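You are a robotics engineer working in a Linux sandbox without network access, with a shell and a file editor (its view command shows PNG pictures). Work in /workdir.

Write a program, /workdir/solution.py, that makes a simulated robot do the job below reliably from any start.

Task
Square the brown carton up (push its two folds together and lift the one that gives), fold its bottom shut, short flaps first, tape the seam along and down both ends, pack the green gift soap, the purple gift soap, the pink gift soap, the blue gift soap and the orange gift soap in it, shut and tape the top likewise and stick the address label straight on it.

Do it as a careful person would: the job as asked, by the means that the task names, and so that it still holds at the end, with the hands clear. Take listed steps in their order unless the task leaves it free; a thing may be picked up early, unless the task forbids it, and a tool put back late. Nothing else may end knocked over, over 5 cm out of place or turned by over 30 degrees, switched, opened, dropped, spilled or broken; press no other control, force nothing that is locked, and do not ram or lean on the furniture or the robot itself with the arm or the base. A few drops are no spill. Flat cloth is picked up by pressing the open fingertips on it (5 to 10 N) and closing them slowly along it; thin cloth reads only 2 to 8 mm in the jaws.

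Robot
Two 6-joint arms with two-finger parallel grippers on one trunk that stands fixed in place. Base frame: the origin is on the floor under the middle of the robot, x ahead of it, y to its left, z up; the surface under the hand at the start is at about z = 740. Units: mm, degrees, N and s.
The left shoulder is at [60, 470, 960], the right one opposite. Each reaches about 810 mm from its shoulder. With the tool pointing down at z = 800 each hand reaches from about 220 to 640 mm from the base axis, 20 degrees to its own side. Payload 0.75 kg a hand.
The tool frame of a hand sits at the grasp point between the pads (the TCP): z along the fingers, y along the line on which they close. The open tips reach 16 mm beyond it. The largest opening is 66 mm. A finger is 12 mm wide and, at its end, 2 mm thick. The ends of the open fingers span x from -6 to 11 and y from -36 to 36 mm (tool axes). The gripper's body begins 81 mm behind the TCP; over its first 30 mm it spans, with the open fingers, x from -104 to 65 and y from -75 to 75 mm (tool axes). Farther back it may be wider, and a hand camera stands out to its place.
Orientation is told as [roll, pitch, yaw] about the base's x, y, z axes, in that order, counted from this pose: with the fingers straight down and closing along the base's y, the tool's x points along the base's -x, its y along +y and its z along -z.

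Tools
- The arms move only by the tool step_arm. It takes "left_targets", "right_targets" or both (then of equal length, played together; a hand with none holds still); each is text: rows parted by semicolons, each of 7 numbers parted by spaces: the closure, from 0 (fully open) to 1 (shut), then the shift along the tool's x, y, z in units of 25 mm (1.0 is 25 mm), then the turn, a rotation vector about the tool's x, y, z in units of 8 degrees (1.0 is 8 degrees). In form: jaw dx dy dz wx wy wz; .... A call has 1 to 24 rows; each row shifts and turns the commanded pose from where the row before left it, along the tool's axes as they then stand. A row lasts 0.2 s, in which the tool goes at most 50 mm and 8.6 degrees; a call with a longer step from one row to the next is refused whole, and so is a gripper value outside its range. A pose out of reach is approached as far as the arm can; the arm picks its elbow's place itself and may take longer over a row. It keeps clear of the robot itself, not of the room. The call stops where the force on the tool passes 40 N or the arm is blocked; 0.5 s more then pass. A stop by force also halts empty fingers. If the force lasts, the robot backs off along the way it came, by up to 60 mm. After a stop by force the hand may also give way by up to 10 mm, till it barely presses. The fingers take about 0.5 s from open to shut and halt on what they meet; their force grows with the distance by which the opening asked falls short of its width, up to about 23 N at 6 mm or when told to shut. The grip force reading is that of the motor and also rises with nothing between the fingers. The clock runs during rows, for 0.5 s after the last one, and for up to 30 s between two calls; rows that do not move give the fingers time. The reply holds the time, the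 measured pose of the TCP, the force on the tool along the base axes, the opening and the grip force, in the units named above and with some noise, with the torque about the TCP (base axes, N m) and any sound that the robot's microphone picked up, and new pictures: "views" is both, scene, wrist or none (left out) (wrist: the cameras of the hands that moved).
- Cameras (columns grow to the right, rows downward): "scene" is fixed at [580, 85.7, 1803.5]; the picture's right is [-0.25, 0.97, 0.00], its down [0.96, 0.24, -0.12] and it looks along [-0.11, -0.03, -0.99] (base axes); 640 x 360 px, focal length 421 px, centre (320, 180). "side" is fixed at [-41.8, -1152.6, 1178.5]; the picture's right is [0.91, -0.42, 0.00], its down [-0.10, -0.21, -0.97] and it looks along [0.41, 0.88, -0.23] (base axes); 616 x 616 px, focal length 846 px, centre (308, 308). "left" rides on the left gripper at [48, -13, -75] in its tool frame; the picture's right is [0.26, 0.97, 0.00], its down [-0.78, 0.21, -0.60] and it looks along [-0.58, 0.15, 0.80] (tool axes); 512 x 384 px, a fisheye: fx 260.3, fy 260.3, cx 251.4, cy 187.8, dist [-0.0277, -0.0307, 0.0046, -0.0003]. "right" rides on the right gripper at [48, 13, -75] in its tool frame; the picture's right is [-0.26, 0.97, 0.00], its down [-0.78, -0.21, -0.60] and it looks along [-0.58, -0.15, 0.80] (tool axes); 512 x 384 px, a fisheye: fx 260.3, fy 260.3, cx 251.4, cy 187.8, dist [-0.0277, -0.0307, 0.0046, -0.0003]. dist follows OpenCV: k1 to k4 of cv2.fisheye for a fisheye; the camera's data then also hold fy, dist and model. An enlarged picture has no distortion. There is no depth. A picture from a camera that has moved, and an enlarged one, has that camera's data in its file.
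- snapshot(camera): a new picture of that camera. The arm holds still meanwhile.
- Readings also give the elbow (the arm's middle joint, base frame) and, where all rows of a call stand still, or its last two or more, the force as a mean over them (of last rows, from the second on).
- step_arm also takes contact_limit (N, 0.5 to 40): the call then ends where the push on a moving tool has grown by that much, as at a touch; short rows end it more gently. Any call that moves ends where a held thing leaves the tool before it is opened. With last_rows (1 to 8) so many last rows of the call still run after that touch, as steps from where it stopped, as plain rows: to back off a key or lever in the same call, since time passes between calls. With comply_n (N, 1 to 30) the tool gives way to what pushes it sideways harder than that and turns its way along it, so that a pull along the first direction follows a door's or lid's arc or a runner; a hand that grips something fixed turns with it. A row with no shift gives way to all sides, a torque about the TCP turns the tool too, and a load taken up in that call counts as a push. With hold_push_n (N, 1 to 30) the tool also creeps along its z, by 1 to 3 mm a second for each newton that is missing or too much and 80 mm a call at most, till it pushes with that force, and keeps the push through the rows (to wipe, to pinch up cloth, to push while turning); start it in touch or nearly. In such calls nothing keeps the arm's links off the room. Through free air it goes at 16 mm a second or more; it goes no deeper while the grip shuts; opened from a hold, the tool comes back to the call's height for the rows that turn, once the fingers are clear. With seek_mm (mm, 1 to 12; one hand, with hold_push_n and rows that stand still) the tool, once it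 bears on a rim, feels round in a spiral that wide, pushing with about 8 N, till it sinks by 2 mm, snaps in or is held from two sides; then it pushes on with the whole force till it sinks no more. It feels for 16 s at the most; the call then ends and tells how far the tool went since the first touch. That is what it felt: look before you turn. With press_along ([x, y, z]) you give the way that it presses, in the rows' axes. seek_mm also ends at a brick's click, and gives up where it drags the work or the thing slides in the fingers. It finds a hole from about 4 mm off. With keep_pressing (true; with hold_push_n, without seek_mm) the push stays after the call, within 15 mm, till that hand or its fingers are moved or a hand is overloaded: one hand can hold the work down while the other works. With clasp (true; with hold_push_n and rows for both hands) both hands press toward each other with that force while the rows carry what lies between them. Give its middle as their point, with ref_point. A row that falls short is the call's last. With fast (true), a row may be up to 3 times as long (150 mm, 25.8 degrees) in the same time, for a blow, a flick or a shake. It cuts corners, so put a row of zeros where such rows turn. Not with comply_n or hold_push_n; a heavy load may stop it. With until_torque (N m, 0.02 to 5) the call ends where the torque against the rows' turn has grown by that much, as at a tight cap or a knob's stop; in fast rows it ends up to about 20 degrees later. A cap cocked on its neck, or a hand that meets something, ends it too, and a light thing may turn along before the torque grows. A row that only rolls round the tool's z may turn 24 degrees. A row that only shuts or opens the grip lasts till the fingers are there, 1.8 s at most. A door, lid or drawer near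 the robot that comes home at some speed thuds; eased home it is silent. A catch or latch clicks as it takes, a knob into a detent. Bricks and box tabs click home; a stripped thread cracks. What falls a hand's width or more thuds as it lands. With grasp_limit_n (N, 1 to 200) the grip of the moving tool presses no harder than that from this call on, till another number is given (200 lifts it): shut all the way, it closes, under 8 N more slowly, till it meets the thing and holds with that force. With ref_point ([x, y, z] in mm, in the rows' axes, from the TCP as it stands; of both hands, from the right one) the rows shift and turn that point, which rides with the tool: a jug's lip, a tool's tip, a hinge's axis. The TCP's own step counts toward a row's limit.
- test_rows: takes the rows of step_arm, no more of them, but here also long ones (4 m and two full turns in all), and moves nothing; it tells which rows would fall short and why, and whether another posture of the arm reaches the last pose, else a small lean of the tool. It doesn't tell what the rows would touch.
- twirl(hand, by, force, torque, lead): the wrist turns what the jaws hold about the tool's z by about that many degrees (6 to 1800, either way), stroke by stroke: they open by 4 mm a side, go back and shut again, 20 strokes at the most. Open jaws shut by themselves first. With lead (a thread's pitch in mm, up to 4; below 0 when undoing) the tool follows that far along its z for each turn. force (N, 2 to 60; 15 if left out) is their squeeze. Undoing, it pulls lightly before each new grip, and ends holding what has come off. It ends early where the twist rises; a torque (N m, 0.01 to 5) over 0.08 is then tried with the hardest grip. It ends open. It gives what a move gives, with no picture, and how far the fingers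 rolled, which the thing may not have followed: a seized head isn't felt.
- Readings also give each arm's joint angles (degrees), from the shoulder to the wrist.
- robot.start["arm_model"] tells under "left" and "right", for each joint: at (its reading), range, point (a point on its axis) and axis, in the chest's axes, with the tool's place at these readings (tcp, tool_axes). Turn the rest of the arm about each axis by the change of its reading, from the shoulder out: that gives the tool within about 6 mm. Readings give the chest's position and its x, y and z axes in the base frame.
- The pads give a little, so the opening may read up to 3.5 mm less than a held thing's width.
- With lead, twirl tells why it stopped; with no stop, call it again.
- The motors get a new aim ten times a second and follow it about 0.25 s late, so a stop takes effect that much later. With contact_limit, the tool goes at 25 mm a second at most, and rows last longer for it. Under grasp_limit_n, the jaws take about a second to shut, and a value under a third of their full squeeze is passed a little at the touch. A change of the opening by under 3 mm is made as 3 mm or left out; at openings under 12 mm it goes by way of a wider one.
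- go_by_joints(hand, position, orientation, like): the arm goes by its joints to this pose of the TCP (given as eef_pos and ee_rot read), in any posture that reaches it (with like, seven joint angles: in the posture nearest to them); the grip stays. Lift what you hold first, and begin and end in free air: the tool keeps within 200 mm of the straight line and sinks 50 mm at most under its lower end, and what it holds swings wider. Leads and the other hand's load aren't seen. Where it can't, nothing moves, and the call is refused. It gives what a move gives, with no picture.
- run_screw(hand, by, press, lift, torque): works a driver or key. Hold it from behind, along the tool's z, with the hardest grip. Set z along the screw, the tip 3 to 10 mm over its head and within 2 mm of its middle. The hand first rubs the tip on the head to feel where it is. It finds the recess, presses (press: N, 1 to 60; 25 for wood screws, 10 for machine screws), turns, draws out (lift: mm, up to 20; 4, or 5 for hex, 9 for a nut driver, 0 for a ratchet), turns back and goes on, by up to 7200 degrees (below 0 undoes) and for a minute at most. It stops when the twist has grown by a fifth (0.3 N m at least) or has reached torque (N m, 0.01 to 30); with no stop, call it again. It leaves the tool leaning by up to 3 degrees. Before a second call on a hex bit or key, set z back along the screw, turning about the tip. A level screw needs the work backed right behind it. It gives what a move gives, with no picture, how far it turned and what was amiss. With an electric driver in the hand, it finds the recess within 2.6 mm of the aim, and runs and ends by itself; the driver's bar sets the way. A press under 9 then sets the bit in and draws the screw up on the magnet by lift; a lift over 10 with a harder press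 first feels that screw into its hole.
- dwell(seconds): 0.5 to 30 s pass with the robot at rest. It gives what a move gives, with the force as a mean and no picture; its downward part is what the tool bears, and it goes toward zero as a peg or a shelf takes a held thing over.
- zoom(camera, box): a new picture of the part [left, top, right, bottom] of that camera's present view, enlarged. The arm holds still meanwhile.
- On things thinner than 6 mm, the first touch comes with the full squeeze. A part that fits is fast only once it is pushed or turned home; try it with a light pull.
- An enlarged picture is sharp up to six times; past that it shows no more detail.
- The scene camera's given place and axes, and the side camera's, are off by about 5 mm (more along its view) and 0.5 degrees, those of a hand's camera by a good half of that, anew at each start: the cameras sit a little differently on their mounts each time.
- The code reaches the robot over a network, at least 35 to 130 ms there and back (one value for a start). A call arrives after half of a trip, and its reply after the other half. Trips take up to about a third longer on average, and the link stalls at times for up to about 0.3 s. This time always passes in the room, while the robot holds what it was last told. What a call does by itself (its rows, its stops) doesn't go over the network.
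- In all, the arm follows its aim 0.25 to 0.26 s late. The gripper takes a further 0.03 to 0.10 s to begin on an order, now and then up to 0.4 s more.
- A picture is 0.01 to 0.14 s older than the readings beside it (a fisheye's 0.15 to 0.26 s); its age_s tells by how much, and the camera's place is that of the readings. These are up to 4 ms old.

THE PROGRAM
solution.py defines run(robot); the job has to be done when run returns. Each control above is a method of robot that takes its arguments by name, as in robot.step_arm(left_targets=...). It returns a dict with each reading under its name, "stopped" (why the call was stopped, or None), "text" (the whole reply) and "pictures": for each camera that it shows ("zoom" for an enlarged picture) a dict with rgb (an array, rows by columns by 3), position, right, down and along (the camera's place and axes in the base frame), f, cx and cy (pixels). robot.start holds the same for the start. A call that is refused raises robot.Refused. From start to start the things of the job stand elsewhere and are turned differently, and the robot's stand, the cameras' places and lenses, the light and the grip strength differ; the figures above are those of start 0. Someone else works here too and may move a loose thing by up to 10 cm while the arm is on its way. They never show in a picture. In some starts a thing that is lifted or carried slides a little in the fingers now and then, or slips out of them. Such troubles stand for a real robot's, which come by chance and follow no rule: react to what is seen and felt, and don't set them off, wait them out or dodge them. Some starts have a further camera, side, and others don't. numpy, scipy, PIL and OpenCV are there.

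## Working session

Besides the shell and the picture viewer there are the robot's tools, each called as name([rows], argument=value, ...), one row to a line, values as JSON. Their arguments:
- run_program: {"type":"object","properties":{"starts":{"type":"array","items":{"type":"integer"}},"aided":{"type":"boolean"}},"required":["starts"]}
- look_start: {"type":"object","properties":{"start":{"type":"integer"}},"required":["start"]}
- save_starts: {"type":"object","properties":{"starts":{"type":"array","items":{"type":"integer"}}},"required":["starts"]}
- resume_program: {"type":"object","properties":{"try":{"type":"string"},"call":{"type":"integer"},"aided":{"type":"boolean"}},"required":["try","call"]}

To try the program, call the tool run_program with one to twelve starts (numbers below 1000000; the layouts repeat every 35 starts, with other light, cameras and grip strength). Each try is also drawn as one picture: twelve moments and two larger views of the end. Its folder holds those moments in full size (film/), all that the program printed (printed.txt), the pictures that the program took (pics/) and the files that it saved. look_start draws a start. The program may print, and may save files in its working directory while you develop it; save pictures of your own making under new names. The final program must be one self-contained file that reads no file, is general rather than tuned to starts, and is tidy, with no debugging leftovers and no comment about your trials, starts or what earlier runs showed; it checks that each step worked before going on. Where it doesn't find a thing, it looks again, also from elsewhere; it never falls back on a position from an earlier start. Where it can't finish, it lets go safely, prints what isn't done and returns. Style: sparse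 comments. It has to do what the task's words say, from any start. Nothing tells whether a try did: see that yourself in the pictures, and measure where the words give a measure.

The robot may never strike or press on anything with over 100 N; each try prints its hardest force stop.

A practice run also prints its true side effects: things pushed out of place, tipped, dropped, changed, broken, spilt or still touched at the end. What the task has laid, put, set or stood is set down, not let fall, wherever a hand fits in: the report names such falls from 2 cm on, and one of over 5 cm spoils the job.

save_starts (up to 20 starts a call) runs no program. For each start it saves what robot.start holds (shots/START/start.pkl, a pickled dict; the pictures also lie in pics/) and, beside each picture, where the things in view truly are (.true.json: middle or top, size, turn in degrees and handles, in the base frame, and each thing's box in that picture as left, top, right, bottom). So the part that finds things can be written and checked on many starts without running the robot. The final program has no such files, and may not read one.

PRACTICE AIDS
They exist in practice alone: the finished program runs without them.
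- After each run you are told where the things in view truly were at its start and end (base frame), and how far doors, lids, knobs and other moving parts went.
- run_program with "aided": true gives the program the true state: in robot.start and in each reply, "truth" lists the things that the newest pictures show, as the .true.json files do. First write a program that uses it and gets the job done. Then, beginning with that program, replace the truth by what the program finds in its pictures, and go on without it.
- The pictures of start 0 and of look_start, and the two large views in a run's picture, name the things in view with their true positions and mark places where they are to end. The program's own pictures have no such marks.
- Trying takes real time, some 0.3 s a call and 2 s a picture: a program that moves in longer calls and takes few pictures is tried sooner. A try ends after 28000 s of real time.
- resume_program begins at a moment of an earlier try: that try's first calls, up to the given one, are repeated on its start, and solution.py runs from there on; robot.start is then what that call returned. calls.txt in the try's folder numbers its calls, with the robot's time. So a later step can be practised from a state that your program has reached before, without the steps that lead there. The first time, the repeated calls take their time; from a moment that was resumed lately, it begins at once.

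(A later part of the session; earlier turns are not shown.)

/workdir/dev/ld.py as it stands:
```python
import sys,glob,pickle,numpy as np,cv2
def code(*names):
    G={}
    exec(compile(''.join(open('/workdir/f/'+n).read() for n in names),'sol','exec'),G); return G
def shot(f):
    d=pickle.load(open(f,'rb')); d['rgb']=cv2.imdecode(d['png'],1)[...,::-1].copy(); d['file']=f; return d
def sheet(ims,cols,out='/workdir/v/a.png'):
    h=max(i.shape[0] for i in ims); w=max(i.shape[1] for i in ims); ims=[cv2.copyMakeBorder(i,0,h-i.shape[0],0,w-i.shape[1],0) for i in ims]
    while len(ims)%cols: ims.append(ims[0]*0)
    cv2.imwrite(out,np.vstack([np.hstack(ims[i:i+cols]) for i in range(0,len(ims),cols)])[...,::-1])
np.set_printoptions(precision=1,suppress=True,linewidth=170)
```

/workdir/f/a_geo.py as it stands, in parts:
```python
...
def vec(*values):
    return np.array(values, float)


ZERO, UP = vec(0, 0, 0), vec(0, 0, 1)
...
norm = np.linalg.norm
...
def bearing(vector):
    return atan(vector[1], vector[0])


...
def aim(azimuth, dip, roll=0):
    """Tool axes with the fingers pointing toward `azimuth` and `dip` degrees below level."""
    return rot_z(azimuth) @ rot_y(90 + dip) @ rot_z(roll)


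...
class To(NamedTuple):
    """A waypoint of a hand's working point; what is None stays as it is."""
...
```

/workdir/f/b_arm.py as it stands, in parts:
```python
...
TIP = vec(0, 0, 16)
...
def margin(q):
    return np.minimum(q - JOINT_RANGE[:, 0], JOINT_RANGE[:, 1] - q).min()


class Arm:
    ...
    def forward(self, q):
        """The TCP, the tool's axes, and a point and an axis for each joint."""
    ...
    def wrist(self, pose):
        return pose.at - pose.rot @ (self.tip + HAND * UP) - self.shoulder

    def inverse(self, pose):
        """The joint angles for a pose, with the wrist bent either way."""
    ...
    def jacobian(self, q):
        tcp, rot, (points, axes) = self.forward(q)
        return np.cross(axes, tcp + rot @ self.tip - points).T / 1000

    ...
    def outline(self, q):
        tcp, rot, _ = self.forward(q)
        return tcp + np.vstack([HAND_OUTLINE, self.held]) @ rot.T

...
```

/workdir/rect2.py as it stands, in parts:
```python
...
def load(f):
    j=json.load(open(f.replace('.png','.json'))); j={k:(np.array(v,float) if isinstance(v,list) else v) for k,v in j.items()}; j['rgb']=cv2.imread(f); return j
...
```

```bash
cd /workdir
cd dev; cat > design.py <<'E'
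from ld import *
G=code('a_geo.py','b_arm.py','c_pic.py'); globals().update(G)
class Rg:
    class robot: start=pickle.load(open('/workdir/shots/20/start.pkl','rb'))
AR=[Arm(Rg,h) for h in ('left','right')]; rng=np.random.default_rng(int(sys.argv[1])); N=int(sys.argv[2]); a=AR[1]
CAM=[vec(-50,-170,1780),vec(600,280,1800),vec(100,280,1800),vec(550,-170,1800),vec(300,0,2200)]
def Jp(i,q,tip):
    AR[i].tip=tip; J=AR[i].jacobian(q)*1000*np.pi/180; p,R,_=AR[i].forward(q); AR[i].tip=TIP
    M=np.zeros((3,18)); M[:,6+6*i:12+6*i]=J; return M,p+R@tip
def camM(X,c):
    M=np.zeros((3,18)); M[:,:3]=np.eye(3); M[:,3:6]=np.cross(np.eye(3),X-c).T*np.pi/180; return M
def slide(X,c): d=X-c; return np.eye(3)-np.outer(d/d[2],UP)
def info(q):
    out=[]
    for c in CAM:
        I=np.zeros((18,18))
        for i in (0,1):
            Ms=[]
            for s in (-1,1):
                M,X=Jp(i,q,vec(0,33*s,16)); Ms.append((slide(X,c)@(M-camM(X,c)))[:2])
            m=(Ms[0]+Ms[1])/2/1.0; d=(Ms[0]-Ms[1])/.9; I+=m.T@m+d.T@d
        out.append(I)
    return np.array(out)
def ok(p,q,zmin=790):
    o=a.outline(q); return margin(q)>12 and abs(q[4])>18 and norm(a.wrist(p))<555 and o[:,2].min()>zmin and (o[o[:,0]<215,2]>860).all() and (o[np.abs(o[:,1])>110,2]>845).all()
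C=[]
while len(C)<500:
    P=vec(rng.choice([370,410,450]),rng.choice([-60,0,60]),rng.choice([840,880])); az=bearing(P-a.shoulder)
    k=(rng.choice(range(-70,71,10)),rng.choice([0,10,20]),rng.choice([-45,0,45])); p=To(P,aim(az+k[0],k[1],k[2]))
    C+=[(q,info(q),P,k) for q in a.inverse(p) if ok(p,q)]
I0=np.diag(1/np.r_[[6]*3,[.5]*3,np.tile([1.3,.4,.4,3,1.7,3],2)]**2)
for i in (0,1):
    for el in map(int,sys.argv[3:]):
        P=vec(400,-40,752); M,X=Jp(i,a.inverse(To(P,aim(bearing(P-a.shoulder),el)))[0],TIP); I0=I0+np.outer(M[2],M[2])/1.3**2
W={'carton':[],'gun':[],'soap':[]}
while len(W['carton'])<80:
    P=vec(rng.uniform(320,500),rng.uniform(-150,150),rng.uniform(750,950)); p=To(P,aim(bearing(P-a.shoulder)+rng.uniform(-60,60),rng.uniform(10,85)))
    W['carton']+=[(1,q) for q in a.inverse(p)[:1] if margin(q)>5]
for k in range(10):
    W['gun'].append((1,a.inverse(To(vec(rng.uniform(350,480),rng.uniform(-430,-200),780),aim(0,72,179)))[0]))
    W['soap'].append((0,AR[0].inverse(To(vec(rng.uniform(300,600),rng.uniform(200,500),780),aim(rng.uniform(-90,90),75)))[0]))
E_={k:np.array([[ (lambda M,X:M-slide(X,c)@camM(X,c))(*Jp(i,q,TIP)) for i,q in v] for c in CAM]) for k,v in W.items()}
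Q={k:np.einsum('cnij,cnik->cjk',v,v)/v.shape[1] for k,v in E_.items()}; QQ=Q['carton']+.3*Q['gun']+.3*Q['soap']
def cost(S):
    V=np.linalg.inv(I0+sum(C[i][1] for i in S)); Qs=np.array([C[i][0] for i in S])
    return np.einsum('cij,cij->',V,QQ)/5+3*V[:,17,17].mean()+.0012*np.abs(np.diff(Qs,axis=0)).max(1).sum()*3
S=list(range(N))
for it in range(3):
    for j in range(N): S[j]=min(range(len(C)),key=lambda i:cost(S[:j]+[i]+S[j+1:]))
V=np.linalg.inv(I0+sum(C[i][1] for i in S))
for i in S: print(C[i][0].round(),C[i][2],*C[i][3])
print({k:round(float(np.sqrt(np.einsum('cij,cij->',V,v)/5)),1) for k,v in Q.items()}); np.set_printoptions(precision=2); print(np.sqrt(np.diag(V.mean(0))))
E
python3 design.py 0 4 70; python3 design.py 0 6 70;python3 design.py 1 6 70 45; python3 design.py 0 8 70
```

```text
[ 67.  51.  69. -72.  81.  73.] [450. -60. 880.] -70 20 -45
[ 76.  47.  87.  81. -52.  -5.] [370.  60. 840.] -40 20 45
[  41.   58.   64.   78.   71. -162.] [370.  60. 840.] 60 20 -45
[  29.   35.  101.   99.   53. -133.] [450. -60. 880.] 40 20 0
{'carton': 1.9, 'gun': 2.1, 'soap': 2.6}
[4.29 4.4  3.7  0.24 0.24 0.23 0.13 0.19 0.26 0.23 0.22 0.59 0.13 0.19 0.26 0.26 0.22 0.59]
[ 67.  56.  68. -73.  80.  77.] [450. -60. 840.] -70 20 -45
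[ 79.  53.  64. -77.  71.  68.] [370.  60. 880.] -60 20 -45
[ 67.  51.  69. -72.  81.  73.] [450. -60. 880.] -70 20 -45
[ 61.  42.  98.  26. -32.  27.] [410.  60. 840.] -10 20 45
[  41.   58.   64. -102.  -71.   18.] [370.  60. 840.] 60 20 -45
[ 29.  35. 101. -81. -53.  47.] [450. -60. 880.] 40 20 0
{'carton': 1.8, 'gun': 1.9, 'soap': 2.3}
[3.93 4.1  3.23 0.23 0.22 0.21 0.12 0.19 0.25 0.21 0.18 0.46 0.12 0.19 0.26 0.22 0.17 0.47]
[  41.   58.   64.   78.   71. -162.] [370.  60. 840.] 60 20 -45
[  27.   40.   92.   87.   62. -127.] [450. -60. 880.] 50 20 0
[ 31.  52.  66.  77.  71. -69.] [450.   0. 880.] 60 20 45
[ 67.  56.  68. -73.  80.  77.] [450. -60. 840.] -70 20 -45
[ 76.  47.  87. -99.  52.  85.] [370.  60. 840.] -40 20 -45
[ 64.  35. 101. -99.  53.  88.] [450. -60. 880.] -40 20 -45
{'carton': 1.5, 'gun': 2.1, 'soap': 2.2}
[3.92 4.02 3.24 0.22 0.22 0.19 0.1  0.17 0.26 0.18 0.16 0.46 0.1  0.17 0.26 0.2  0.16 0.48]
[ 67.  56.  68. -73.  80.  77.] [450. -60. 840.] -70 20 -45
[ 67.  56.  68. -73.  80.  77.] [450. -60. 840.] -70 20 -45
[ 29.  35. 101. -81. -53.  47.] [450. -60. 880.] 40 20 0
[ 29.  35. 101. -81. -53.  47.] [450. -60. 880.] 40 20 0
[  41.   58.   64. -102.  -71.   18.] [370.  60. 840.] 60 20 -45
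[  41.   58.   64. -102.  -71.   18.] [370.  60. 840.] 60 20 -45
[ 61.  42.  98.  26. -32. -63.] [410.  60. 840.] -10 20 -45
[ 70.  39. 103.  41. -49. -69.] [370.  60. 880.] -20 10 -45
{'carton': 1.7, 'gun': 1.8, 'soap': 2.1}
[3.87 4.05 3.02 0.22 0.21 0.18 0.1  0.18 0.22 0.17 0.15 0.43 0.1  0.18 0.22 0.18 0.14 0.44]
```

```bash
cd /workdir && ls && ls f dev src && cat f/a_geo.py && cat mk2.sh && cat dev/over.py
```

```text
__pycache__
camfit.py
dev
dry.py
f
hist.py
idfit.py
last.sh
lib1.py
mk.sh
mk2.sh
mont.py
pics
rect.py
rect2.py
runs
shots
side.sh
solution.py
src
start0
t1.py
t10.py
t2.py
t3.py
t4.py
t5.py
t6.py
t7.py
t8.py
t9.py
tab.py
tab2.py
v
dev:
design.py
dry1.py
fake.py
fit1.py
lay.py
ld.py
over.py
rectm.py
tips.py
tips2.py
tips3.py
x1.py
x2.py

f:
a_geo.py
b_arm.py
c_pic.py

src:
arm0.py
arm1.py
base0.py
dev.py
e1.py
e2.py
e3.py
st.py
"""Square up a flat carton, shut and tape its bottom, pack five soaps, shut and tape its top, label it.

Units are mm, degrees, N and s. Places are those that the scene camera sees; each arm is tied to them
by showing that camera its fingertips.
"""
from itertools import product, zip_longest
from typing import NamedTuple

import cv2
import numpy as np
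from scipy.optimize import least_squares, minimize
from scipy.spatial.transform import Rotation


class Trouble(Exception):
    """A step did not go as planned."""


# ---------------------------------------------------------------------------------------- geometry

def vec(*values):
    return np.array(values, float)


ZERO, UP = vec(0, 0, 0), vec(0, 0, 1)
TABLE = 740
FINGERS_DOWN = np.diag([-1.0, 1.0, -1.0])
norm = np.linalg.norm


def sin(angle):
    return np.sin(np.radians(angle))


def cos(angle):
    return np.cos(np.radians(angle))


def tan(angle):
    return np.tan(np.radians(angle))


def atan(y, x):
    return np.degrees(np.arctan2(y, x))


def acos(value):
    return np.degrees(np.arccos(np.clip(value, -1, 1)))


def wrap(angle, period=360):
    return (angle + period / 2) % period - period / 2


def unit(vector):
    return vector / norm(vector)


def bearing(vector):
    return atan(vector[1], vector[0])


def heading(angle):
    return vec(cos(angle), sin(angle), 0)


def level(point, z):
    return vec(point[0], point[1], z)


def rot_y(angle):
    c, s = cos(angle), sin(angle)
    return np.array([[c, 0, s], [0, 1, 0], [-s, 0, c]])


def rot_z(angle):
    c, s = cos(angle), sin(angle)
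    return np.array([[c, -s, 0], [s, c, 0], [0, 0, 1]])


def turn(axis, angle=1):
    return Rotation.from_rotvec(np.radians(axis * angle)).as_matrix()


def turn_between(first, second):
    return np.degrees(Rotation.from_matrix(first.T @ second).as_rotvec())


def aim(azimuth, dip, roll=0):
    """Tool axes with the fingers pointing toward `azimuth` and `dip` degrees below level."""
    return rot_z(azimuth) @ rot_y(90 + dip) @ rot_z(roll)


def frame(fingers, closing):
    z = unit(fingers)
    y = unit(closing - z * (closing @ z))
    return np.column_stack([np.cross(y, z), y, z])


class To(NamedTuple):
    """A waypoint of a hand's working point; what is None stays as it is."""
    at: np.ndarray = None
    rot: np.ndarray = None
    jaw: float = None
    push: np.ndarray = None

    def by(self, shift):
        return self._replace(at=self.at + shift)

    def pushing(self, force):
        return self._replace(push=force)

    def shut(self, jaw=1):
        return self._replace(jaw=jaw)

    def then(self, way):
        return To(*(old if new is None else new for old, new in zip(self, way)))

    def toward(self, end, part):
        return To(self.at + (end.at - self.at) * part, self.rot @ turn(turn_between(self.rot, end.rot), part),
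                  end.jaw, self.push + (end.push - self.push) * part)


#!/bin/bash
cd /workdir; cat "$@" > solution.py; python3 -m py_compile solution.py
# ---- development overlay (not part of the final program)
import pickle as _pk, os as _os, json as _js, time as _tm, traceback as _tb
np.set_printoptions(precision=1, suppress=True, linewidth=170)
class Dev:
    n=0; truth={}; t=0; t0=_tm.time(); tag=''; meta=None
_call=Rig.call
def _logged(self,tool,**k):
    Dev.n+=1; f=getattr(self.robot,tool)
    class P:
        Refused=self.robot.Refused
        def __getattr__(s,name):
            def g(**kw):
                r=f(**kw); Dev.t=r.get('time_s',Dev.t)
                for t in r.get('truth',None) or []: Dev.truth[t['name'].replace('brown carton ','')]=dict(t,t=Dev.t,n=Dev.n)
                for cam,p in (r.get('pictures') or {}).items():
                    _os.makedirs('shot',exist_ok=True)
                    _pk.dump(dict({a:b for a,b in p.items() if a!='rgb'},png=cv2.imencode('.png',p['rgb'][...,::-1])[1],camera=kw.get('camera'),truth=r.get('truth'),tag=Dev.tag,meta=Dev.meta),open(f'shot/{Dev.n:04d}.pkl','wb'))
                for ln in r['text'].split('\n'):
                    if tool!='test_rows' and any(w in ln for w in('short by','heard')): print(f'#{Dev.n} NOTE',ln[:150])
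                if r['stopped']: print(f'#{Dev.n} STOP',r['stopped'][:130])
                return r
            return g
    robot=self.robot; self.robot=P()
    try: return _call(self,tool,**k)
    finally: self.robot=robot
Rig.call=_logged
```

```bash
cd /workdir && cat f/b_arm.py
```

```text
# -------------------------------------------------------------------------------------------- arms

JOINT_RANGE = np.array([[-175, 175], [-104, 70], [2, 178], [-175, 175], [-105, 126], [-175, 175]], float)
STIFFNESS = vec(77, 477, 409, 18, 67, 19)           # N m / rad
SAG = vec(0, .11, .1, .6, .35, 0)                   # degrees / N m
STICTION = vec(.13, .29, .2, .18, .24, .13)         # degrees
STICTION_LOADED = vec(0, .055, .045, 0, 0, 0)       # degrees / N m
UPPER_ARM, FOREARM, HAND = vec(60, 0, 300), 300, 199.7
REACH = 562                                         # shoulder to wrist; farther out the joints bind
TIP = vec(0, 0, 16)
HAND_OUTLINE = np.array([(x, side * y, z) for side in (-1, 1) for x, y, z in (
    (0, 36, 16), (25, 75, -73), (-25, 75, -73), (25, 75, -98), (-25, 75, -98), (65, 25, -70),
    (-110, 25, -96), (-110, 25, -138), (45, 35, -200), (-45, 35, -200))], float)
CLUTTER_TOP = 850


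class Row(NamedTuple):
    """Joint angles that are wanted, and those that must be ordered to get them from soft joints."""
    wanted: np.ndarray
    ordered: np.ndarray
    jaw: float
    push: np.ndarray
    slack: np.ndarray


def margin(q):
    return np.minimum(q - JOINT_RANGE[:, 0], JOINT_RANGE[:, 1] - q).min()


class Arm:
    def __init__(self, rig, name):
        self.rig, self.name = rig, name
        self.side = 1 if name == "right" else -1
        self.offset = ZERO
        self.bias = np.zeros(6)
        self.empty()
        self.read(rig.robot.start)
        self.rest(0)

    def empty(self):
        self.tip, self.load, self.held = TIP, 0, np.zeros((0, 3))

    @property
    def shoulder(self):
        return vec(60, -470 * self.side, 960) + self.offset

    @property
    def at(self):
        return self.tcp + self.offset + self.rot @ self.tip

    @property
    def goal(self):
        tcp, rot, _ = self.forward(self.row.wanted)
        return To(tcp + rot @ self.tip, rot, self.row.jaw, self.row.push)

    @property
    def lag(self):
        return self.goal.at - self.at

    def read(self, reply):
        self.tcp = vec(*reply[self.name + "_eef_pos"])
        self.rot = Rotation.from_euler("xyz", reply[self.name + "_ee_rot"], True).as_matrix() @ FINGERS_DOWN
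        self.gap = reply[self.name + "_finger_gap"]
        self.q = np.delete(vec(*reply[self.name + "_joint angles"]), 2)
        for q in self.inverse(To(self.at, self.rot)):
            if abs(q[4]) > 8 and np.abs(q - self.q).max() < 5:
                self.q = q

    def rest(self, jaw):
        self.row, self.synced = Row(self.q, self.q, jaw, ZERO, np.zeros(6)), False

    def forward(self, q):
        """The TCP, the tool's axes, and a point and an axis for each joint."""
        s = self.side
        waist = rot_z(s * q[0])
        forearm = waist @ rot_y(q[1] + q[2])
        rolled = forearm @ rot_z(s * q[3])
        rot = rolled @ rot_y(q[4]) @ rot_z(s * q[5])
        shoulder = self.shoulder
        elbow = shoulder + waist @ rot_y(q[1]) @ UPPER_ARM
        wrist = elbow + FOREARM * forearm[:, 2]
        points = np.array([shoulder, shoulder, elbow, wrist, wrist, wrist])
        axes = np.array([s * UP, waist[:, 1], waist[:, 1], s * forearm[:, 2], rolled[:, 1], s * rot[:, 2]])
        return wrist + HAND * rot[:, 2], rot, (points, axes)

    def wrist(self, pose):
        return pose.at - pose.rot @ (self.tip + HAND * UP) - self.shoulder

    def inverse(self, pose):
        """The joint angles for a pose, with the wrist bent either way."""
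        wrist, upper, crank = self.wrist(pose), norm(UPPER_ARM), atan(UPPER_ARM[0], UPPER_ARM[2])
        span = norm(wrist)
        if span > upper + FOREARM - 1:
            return []
        waist = bearing(wrist)
        lean = acos(wrist[2] / span) - acos((upper ** 2 + span ** 2 - FOREARM ** 2) / (2 * upper * span))
        bend = acos((span ** 2 - upper ** 2 - FOREARM ** 2) / (2 * upper * FOREARM))
        w = (rot_z(waist) @ rot_y(lean + bend)).T @ pose.rot
        return [vec(self.side * waist, lean - crank, bend + crank, self.side * atan(s * w[1, 2], s * w[0, 2]),
                    s * acos(w[2, 2]), self.side * atan(s * w[2, 1], -s * w[2, 0])) for s in (1, -1)]

    def track(self, poses, q):
        """Joint angles along poses, going on from q without regard to the joints' ranges."""
        path = []
        for pose in poses:
            steps = [wrap(other - q) for other in self.inverse(pose)]
            if not steps:
                raise Trouble(f"the {self.name} hand cannot reach {pose.at.round()}")
            q = q + min(steps, key=lambda step: np.abs(step).max())
            path.append(q)

    def postures(self, poses):
        """For each way to bend the wrist: its least margin along poses, and its angles at the first."""
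        poses = [pose.pushing(ZERO) for pose in poses]
        fine = poses[:1] + [a.toward(b, t) for a, b in zip(poses, poses[1:]) for t in (.25, .5, .75, 1)]
        if any(not self.inverse(pose) for pose in fine):
            return []
        paths = [self.track(fine, q) for q in self.inverse(poses[0])]
        return [(min(min(margin(q), 2 * abs(q[4])) for q in path), path[0]) for path in paths]

    def jacobian(self, q):
        tcp, rot, (points, axes) = self.forward(q)
        return np.cross(axes, tcp + rot @ self.tip - points).T / 1000

    def gravity(self, q):
        tcp, rot, (points, axes) = self.forward(q)
        shoulder, elbow, wrist = points[1:4]
        masses = ((1, .8, shoulder + .8 * (elbow - shoulder)), (2, 1.1, (elbow + wrist) / 2),
                  (5, 1.1, wrist + 90 * rot[:, 2]), (5, self.load, tcp + 60 * rot[:, 2]))
        return sum(9.81e-3 * kg * np.cross(centre - points, axes)[:, 2] * (np.arange(6) <= last)
                   for last, kg, centre in masses)

    def rows(self, steps):
        """Turn (angles, jaw, push) steps into rows that make up for sag, friction and the push."""
        last, rows = self.row, []
        for q, jaw, push in steps:
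            if margin(q) < 0 or np.abs(q - last.wanted).max() > 60:
                raise Trouble(f"the {self.name} wrist cannot turn that way")
            slack, weight = np.clip(last.slack + (q - last.wanted) / .04, -1, 1), self.gravity(q)
            ordered = (q + self.bias - SAG * weight + (STICTION + STICTION_LOADED * np.abs(weight)) * slack
                       + np.degrees(self.jacobian(q).T @ push / STIFFNESS))
            count = self.count(last.ordered, ordered, 48, 8.4)
            rows += [Row(q, part, jaw, push, slack) for part in np.linspace(last.ordered, ordered, count + 1)[1:]]
            last = rows[-1]
        return rows

    def count(self, first, last, shift, angle):
        """How many rows a move by the joints needs to keep each within a shift and a turn."""
        parts = 1 + int(np.abs(last - first).max() / 10)
        poses = [self.forward(q) for q in np.linspace(first, last, parts + 1)]
        return 1 + int(parts * max(max(norm(b[0] - a[0]) / shift, norm(turn_between(a[1], b[1])) / angle)
                                   for a, b in zip(poses, poses[1:])))

    def spell(self, rows):
        poses = [self.forward(row.ordered) for row in [self.row] + rows]
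        return ";".join(" ".join(f"{value:.5f}" for value in (
            row.jaw, *a[1].T @ (b[0] - a[0]) / 25, *turn_between(a[1], b[1]) / 8))
            for row, a, b in zip(rows, poses, poses[1:]))

    def sweep(self, postures, speed=220):
        steps, last = [], self.row.wanted
        for q in postures:
            count = max(self.count(last, q, speed * .2, 7.8), int(np.abs(q - last).max() / 14) + 1)
            steps += [(part, self.row.jaw, ZERO) for part in np.linspace(last, q, count + 1)[1:]]
            last = q
        return steps

    def jump(self, wanted, ordered):
        tcp, rot, _ = self.forward(ordered)
        self.rig.call("go_by_joints", hand=self.name, position=(tcp - self.offset).tolist(),
                      orientation=Rotation.from_matrix(rot @ FINGERS_DOWN).as_euler("xyz", True).tolist(),
                      like=np.insert(ordered, 2, 0).tolist())
        self.row, self.synced = self.row._replace(wanted=wanted, ordered=ordered), True

    def outline(self, q):
        tcp, rot, _ = self.forward(q)
        return tcp + np.vstack([HAND_OUTLINE, self.held]) @ rot.T

    def is_free(self, q):
        points = self.outline(q)
        other = self.rig.left if self is self.rig.right else self.rig.right
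        elbow, wrist = other.forward(other.q)[2][0][2:4]
        links = np.vstack([np.linspace(elbow, wrist, 5), other.outline(other.q)])
        return (points[:, 2] > self.rig.floor(points)).all() and norm(points[:, None] - links, axis=2).min() > 55

    def route(self, goal):
        """Postures that lead to `goal`, raised at the shoulder just enough to pass over everything."""
        for lifts in sorted(product(range(0, 73, 8), repeat=2), key=lambda pair: sum(pair) + max(pair) / 2):
            vias = [np.maximum(q - vec(0, lift, 0, 0, 0, 0), np.minimum(q, JOINT_RANGE[:, 0] + 25))
                    for q, lift in zip((self.row.wanted, goal), lifts)]
            if all(map(self.is_free, vias)) and all(map(self.is_free, np.linspace(*vias, 30))):
                return vias + [goal]
        raise Trouble(f"the {self.name} arm has no free way")

    def glide(self, postures):
        """Go through postures by the joints. Rows cannot pass a straight wrist, so that is jumped over."""
        self.bias, pending, last = np.zeros(6), [], self.row.wanted
        if not self.synced:
            self.jump(last, self.row.ordered)
        for q in postures:
            if last[4] * q[4] < 0:
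                before, after = (last + (q - last) * np.clip((abs(last[4]) + d) / abs(q - last)[4], 0, 1)
                                 for d in (-14, 14))
                self.rig.play({self: self.sweep(pending + [before])})
                self.jump(after, after)
                pending = []
            pending.append(q)
            last = q
        self.rig.play({self: self.sweep(pending)})

    def travel(self, *poses):
        """Go through free air to the first pose, in the posture that serves the later ones best."""
        choices = [(least, q) for least, q in self.postures(poses) if least > 0]
        if not choices:
            raise Trouble(f"the {self.name} hand cannot reach {poses[0].at.round()} and on")
        _, q = max(choices, key=lambda c: min(c[0], 25) - np.abs(c[1] - self.q).max() / 50 + 4 * (c[1][4] > 0))
        if poses[0].jaw is not None:
            self.row = self.row._replace(jaw=poses[0].jaw)
        self.glide(self.route(q))

    def move(self, *way, **options):
        self.rig.move({self: way}, **options)

    def shift(self, *shifts, **options):
        start = self.goal.at
        self.move(*(To(start + total, push=ZERO) for total in np.cumsum(shifts, axis=0)), **options)

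    def go(self, *way, **options):
        self.move(*way, **options)
        self.rig.trim(self)

    def grip(self, jaw, rows=3, **options):
        self.rig.play({self: [(self.row.wanted, jaw, self.row.push)] * rows}, **options)

    def feel(self, reach, way=-UP):
        """Creep along `way` until the hand stays behind, and give the point where it rests."""
        start, lag = self.goal.at, max(self.lag @ way, 0)
        for depth in np.arange(3, reach + 3, 3):
            self.move(To(start + way * depth), speed=15)
            if self.lag @ way > lag + 2.5:
                return self.at
        raise Trouble(f"the {self.name} hand felt nothing")


class Rig:
    """Both arms, and the room that they have to keep clear of."""

    def __init__(self, robot):
        self.robot, self.sounds = robot, []
        self.left, self.right = self.arms = Arm(self, "left"), Arm(self, "right")
        self.card, self.carton = 540, None

    def floor(self, points):
        """How high a travelling hand must stay over these places."""
        floor = np.clip(TABLE + 1.6 * (points[:, 0] - self.card + 40), CLUTTER_TOP, 1040)
        if self.carton is not None:
            floor = np.maximum(floor, self.carton.roof(points))
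        return floor

    def call(self, tool, **options):
        try:
            reply = getattr(self.robot, tool)(**options)
        except self.robot.Refused as refusal:
            raise Trouble(f"{tool} was refused: {refusal}") from None
        for line in reply["text"].splitlines():
            if line.startswith("heard:"):
                self.sounds += line[6:].replace(",", " ").split()
        for arm in self.arms if "left_eef_pos" in reply else ():
            arm.read(reply)
            if reply["stopped"]:
                arm.rest(arm.row.jaw)
            if arm.name + " hand out of reach" in reply["text"]:
                arm.synced = False
        if reply["stopped"]:
            raise Trouble(reply["stopped"])
        return reply

    def play(self, paths, **options):
        paths = {arm: arm.rows(steps) for arm, steps in paths.items()}
        count = max(map(len, paths.values()))
        for first in range(0, count, 24):
            targets = {}
            for arm, rows in paths.items():
                rows = (rows + rows[-1:] * count)[first:min(first + 24, count)]
                targets[arm.name + "_targets"], arm.row = arm.spell(rows), rows[-1]
            self.call("step_arm", views="none", **targets, **options)

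    def move(self, ways, speed=100, spin=38, **options):
        """Take the hands through their waypoints on straight lines, in step with each other."""
        now, poses = {arm: arm.goal for arm in ways}, {arm: [] for arm in ways}
        for stage in zip_longest(*ways.values(), fillvalue=To()):
            legs = {arm: (now[arm], now[arm].then(way)) for arm, way in zip(ways, stage)}
            count = int(np.ceil(max(max(5 * norm(b.at - a.at) / speed, 5 * norm(turn_between(a.rot, b.rot)) / spin,
                                        norm(b.push - a.push) / 3, 1) for a, b in legs.values())))
            for arm, (start, end) in legs.items():
                poses[arm] += [start.toward(end, (i + 1) / count) for i in range(count)]
                now[arm] = end
        self.play({arm: [(q, pose.jaw, pose.push) for q, pose in zip(arm.track(path, arm.row.wanted), path)]
                   for arm, path in poses.items()}, **options)

    def trim(self, *arms):
        """Work off what is left of the hands' lag in free air."""
        for _ in range(2):
            arms = [arm for arm in arms if norm(arm.lag) > 1]
            for arm in arms:
                error, slack = arm.row.wanted - arm.q, arm.row.slack
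                off = np.abs(error) > .05
                arm.bias = np.clip(arm.bias + .7 * error * off * (np.abs(slack) > .99), -.35, .35)
                arm.row = arm.row._replace(slack=np.where(off, np.sign(error), slack))
            if arms:
                self.move({arm: [To()] * 2 for arm in arms})

    def follow(self, ways, tolerance=5, tries=3, most=12):
        """Like move, against a resistance: the push grows with the lag, up to `most` each way."""
        for stage in zip(*ways.values()):
            for _ in range(tries):
                steps = {}
                for arm, way in zip(ways, stage):
                    jacobian = arm.jacobian(arm.q)
                    give, axes = np.linalg.eigh(1000 * (jacobian / STIFFNESS) @ jacobian.T)
                    push = axes.T @ arm.row.push + .7 * np.minimum(1 / give, 1.2) * (axes.T @ arm.lag)
                    steps[arm] = [way.pushing(axes @ np.clip(push, -most, most))]
                self.move(steps, speed=60)
                if all(norm(arm.lag) < tolerance for arm in ways):
                    break

    def wait(self, seconds):
        self.call("dwell", seconds=seconds)

    def tuck(self, *arms):
        """Fold arms away, out of the scene camera's sight and each other's way."""
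        routes = {}
        for arm in arms or self.arms:
            goal = np.r_[-50, -45, 122, arm.row.wanted[3:]]
            if np.abs(goal - arm.row.wanted).max() > 1:
                arm.bias, routes[arm] = np.zeros(6), arm.sweep(arm.route(goal), speed=235)
        if routes:
            self.play(routes)
```

```bash
cd /workdir && cat f/c_pic.py && cat dev/ld.py && cat dev/fake.py && cat dev/lay.py
```

```text
# ---------------------------------------------------------------------------------------- pictures

class Picture:
    def __init__(self, data):
        self.rgb = np.asarray(data["rgb"]).astype(np.float32)
        self.place = vec(*data["position"])
        self.axes = np.array([data[name] for name in ("right", "down", "along")], float)
        self.focal, self.centre = data["f"], vec(data["cx"], data["cy"])

    def pixel(self, points):
        local = (points - self.place) @ self.axes.T
        return self.centre + self.focal * local[..., :2] / local[..., 2:]

    def scale(self, point):
        """Pixels to the millimetre."""
        return self.focal / ((point - self.place) @ self.axes[2])

    def point(self, pixels, z):
        rays = (pixels - self.centre) / self.focal @ self.axes[:2] + self.axes[2]
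        return self.place + rays * (z - self.place[2]) / rays[..., 2:]


def polygon(corners, shape):
    mask = np.zeros(shape, np.uint8)
    cv2.fillConvexPoly(mask, cv2.convexHull(np.round(corners * 16).astype(np.int32)), 255, cv2.LINE_AA, 4)
    return mask.astype(np.float32) / 255


def find_fingertips(picture, at, rot):
    """The pixel of the shut fingers' tip, dark on wood or card, and how well it matches (up to 1)."""
    def wedge(length, grow):
        sections = ((grow, 5, 1.5), (-length, 5 + .35 * length, 1.5 + .48 * length))
        corners = [(a * (x + grow), b * max(y + grow, 0), z) for z, x, y in sections for a in (-1, 1) for b in (-1, 1)]
        return polygon(picture.pixel(at + np.array(corners) @ rot.T) - expected + half, (2 * half + 1,) * 2)

    expected, scale = picture.pixel(at), picture.scale(at)
    half, span = int(30 * scale), int(45 * scale)
    inner, outer = wedge(16, 0) * (1 - wedge(40, -4)), wedge(16, 3) * (1 - wedge(40, 0))
    warmth = cv2.getRectSubPix(picture.rgb @ np.float32([1, 0, -.8]), (2 * (half + span) + 1,) * 2, tuple(expected))
    low, high = np.percentile(warmth, [3, 80])
    behind = np.clip((warmth - low) / (high - low) * 4 - 1.5, 0, 1).astype(np.float32)
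    match = cv2.matchTemplate(behind, outer / outer.sum() - inner / inner.sum(), cv2.TM_CCORR)
    _, best, _, place = cv2.minMaxLoc(match)
    return expected + vec(*place) - span, best


import sys,glob,pickle,numpy as np,cv2
def code(*names):
    G={}
    exec(compile(''.join(open('/workdir/f/'+n).read() for n in names),'sol','exec'),G); return G
def shot(f):
    d=pickle.load(open(f,'rb')); d['rgb']=cv2.imdecode(d['png'],1)[...,::-1].copy(); d['file']=f; return d
def sheet(ims,cols,out='/workdir/v/a.png'):
    h=max(i.shape[0] for i in ims); w=max(i.shape[1] for i in ims); ims=[cv2.copyMakeBorder(i,0,h-i.shape[0],0,w-i.shape[1],0) for i in ims]
    while len(ims)%cols: ims.append(ims[0]*0)
    cv2.imwrite(out,np.vstack([np.hstack(ims[i:i+cols]) for i in range(0,len(ims),cols)])[...,::-1])
np.set_printoptions(precision=1,suppress=True,linewidth=170)
"kinematic stand-in for the robot"
import pickle,numpy as np,json
from scipy.spatial.transform import Rotation as Rot
R0=np.diag([-1.,1,-1])
class Fake:
    class Refused(Exception): pass
    def __init__(s,i,G):
        s.start=pickle.load(open(f'/workdir/shots/{i}/start.pkl','rb')); s.G=G; s.t=0; s.n=0; s.pics=0; s.i=i
        class Rg: robot=s
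        s.A={h:G['Arm'](Rg,h) for h in ('left','right')}; s.q={h:a.q for h,a in s.A.items()}; s.jaw={h:0 for h in s.A}; s.watch=None
        for a in s.A.values(): a.tip=np.zeros(3)
    def reply(s,**k):
        s.n+=1; r=dict(stopped=None,text='',time_s=s.t,**k)
        for h,a in s.A.items():
            q=s.q[h]; q=q+s.G['SAG']*a.gravity(q); p,R,_=a.forward(q)
            r.update({h+'_eef_pos':p,h+'_ee_rot':Rot.from_matrix(R@R0).as_euler('xyz',True),h+'_finger_gap':66*(1-s.jaw[h]),h+'_joint angles':np.insert(q,2,0)})
        return r
    def step_arm(s,**k):
        for h,a in s.A.items():
            if h+'_targets' not in k: continue
            rows=np.array([[float(v) for v in r.split()] for r in k[h+'_targets'].split(';')]); assert len(rows)<=24
            p,R,_=a.forward(s.q[h])
            for r in rows:
                assert np.linalg.norm(r[1:4])*25<=50 and np.linalg.norm(r[4:])*8<=8.6,r
                p=p+R@r[1:4]*25; R=R@Rot.from_rotvec(np.radians(r[4:]*8)).as_matrix(); s.q[h]=a.track([s.G['To'](p,R)],s.q[h])[0]; s.jaw[h]=r[0]
                if s.watch: s.watch(h,s.q[h])
        s.t+=.2*len(rows)+.7; return s.reply()
    def go_by_joints(s,hand,position,orientation,like):
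        s.q[hand]=np.delete(like,2); s.t+=1.5; return s.reply()
    def dwell(s,seconds): s.t+=seconds; return s.reply()
    def zoom(s,camera,box): s.pics+=1; return s.reply(pictures={'zoom':s.start['pictures'][camera]},truth=json.load(open(f'/workdir/shots/{s.i}/pics/000_scene.true.json'))['things']+json.load(open(f'/workdir/shots/{s.i}/pics/000_side.true.json'))['things'])
    def snapshot(s,camera): s.pics+=1; return s.reply(pictures={camera:s.start['pictures'][camera]})
    def test_rows(s,**k): return s.reply()
import json,pickle,numpy as np
def things(i):
    T={}
    for c in ['scene','left','right','side']:
        try:
            for t in json.load(open(f'/workdir/shots/{i}/pics/000_{c}.true.json'))['things']: T.setdefault(t['name'],t)
        except FileNotFoundError: pass
    return T
COL='green purple pink blue orange'.split()
def Rz(d):
    c,s=np.cos(np.radians(d)),np.sin(np.radians(d)); return np.array([[c,-s],[s,c]])
def layout(i):
    T=things(i); L={}
    if 'brown carton' in T: L['c']=np.array(T['brown carton']['centre'][:2]); L['yaw']=T['brown carton']['yaw']
    elif 'brown carton back wall' in T:
        t=T['brown carton back wall']; a=t['axis']; L['yaw']=np.degrees(np.arctan2(a[1],a[0]))%360-270; L['c']=np.array(t['centre'][:2])-Rz(L['yaw'])@[150,0]
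    if 'address label' in T: L['label']=np.array(T['address label']['centre'][:2]); L['lyaw']=T['address label']['yaw']
    if 'red tape gun' in T:
        L['gun']=np.array(T['red tape gun']['handles'][0][:2]); L['gyaw']=T['red tape gun']['yaw']
        L.setdefault('label',L['gun']-[-6,109])
    L['soaps']={k:(np.array(T[k+' gift soap']['centre'][:2]),T[k+' gift soap']['yaw']) for k in COL if k+' gift soap' in T}
    for k in T:
        if 'card' in k: L['card']=T[k]['centre']
    return L
def corners(c,yaw,e0,e1,w):
    return np.array([c+Rz(yaw)@[e,s*w] for e in (e0,e1) for s in (-1,1)])
if __name__=='__main__':
    for i in range(35):
        L=layout(i); s=np.vstack([corners(c,y,-39,39,25) for c,y in L['soaps'].values()]); K=corners(L['c'],L['yaw'],-110,260,121)
        lab=L.get('label',np.array([np.nan]*2))
        print(f"{i:2} c {L['c'][0]:4.0f} {L['c'][1]:4.0f} yaw {L['yaw']:4.0f} xmin {K[:,0].min():4.0f} xmax {K[:,0].max():4.0f} ymin {K[:,1].min():4.0f} ymax {K[:,1].max():4.0f} | lab {lab[0]:4.0f} {lab[1]:4.0f} Y0 {lab[1]+196:4.0f} | soap ymin {s[:,1].min():4.0f} x {s[:,0].min():4.0f} {s[:,0].max():4.0f} n{len(L['soaps'])} room {s[:,1].min()-lab[1]-196:4.0f}",L.get('card',''),L.get('gyaw',''))
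```

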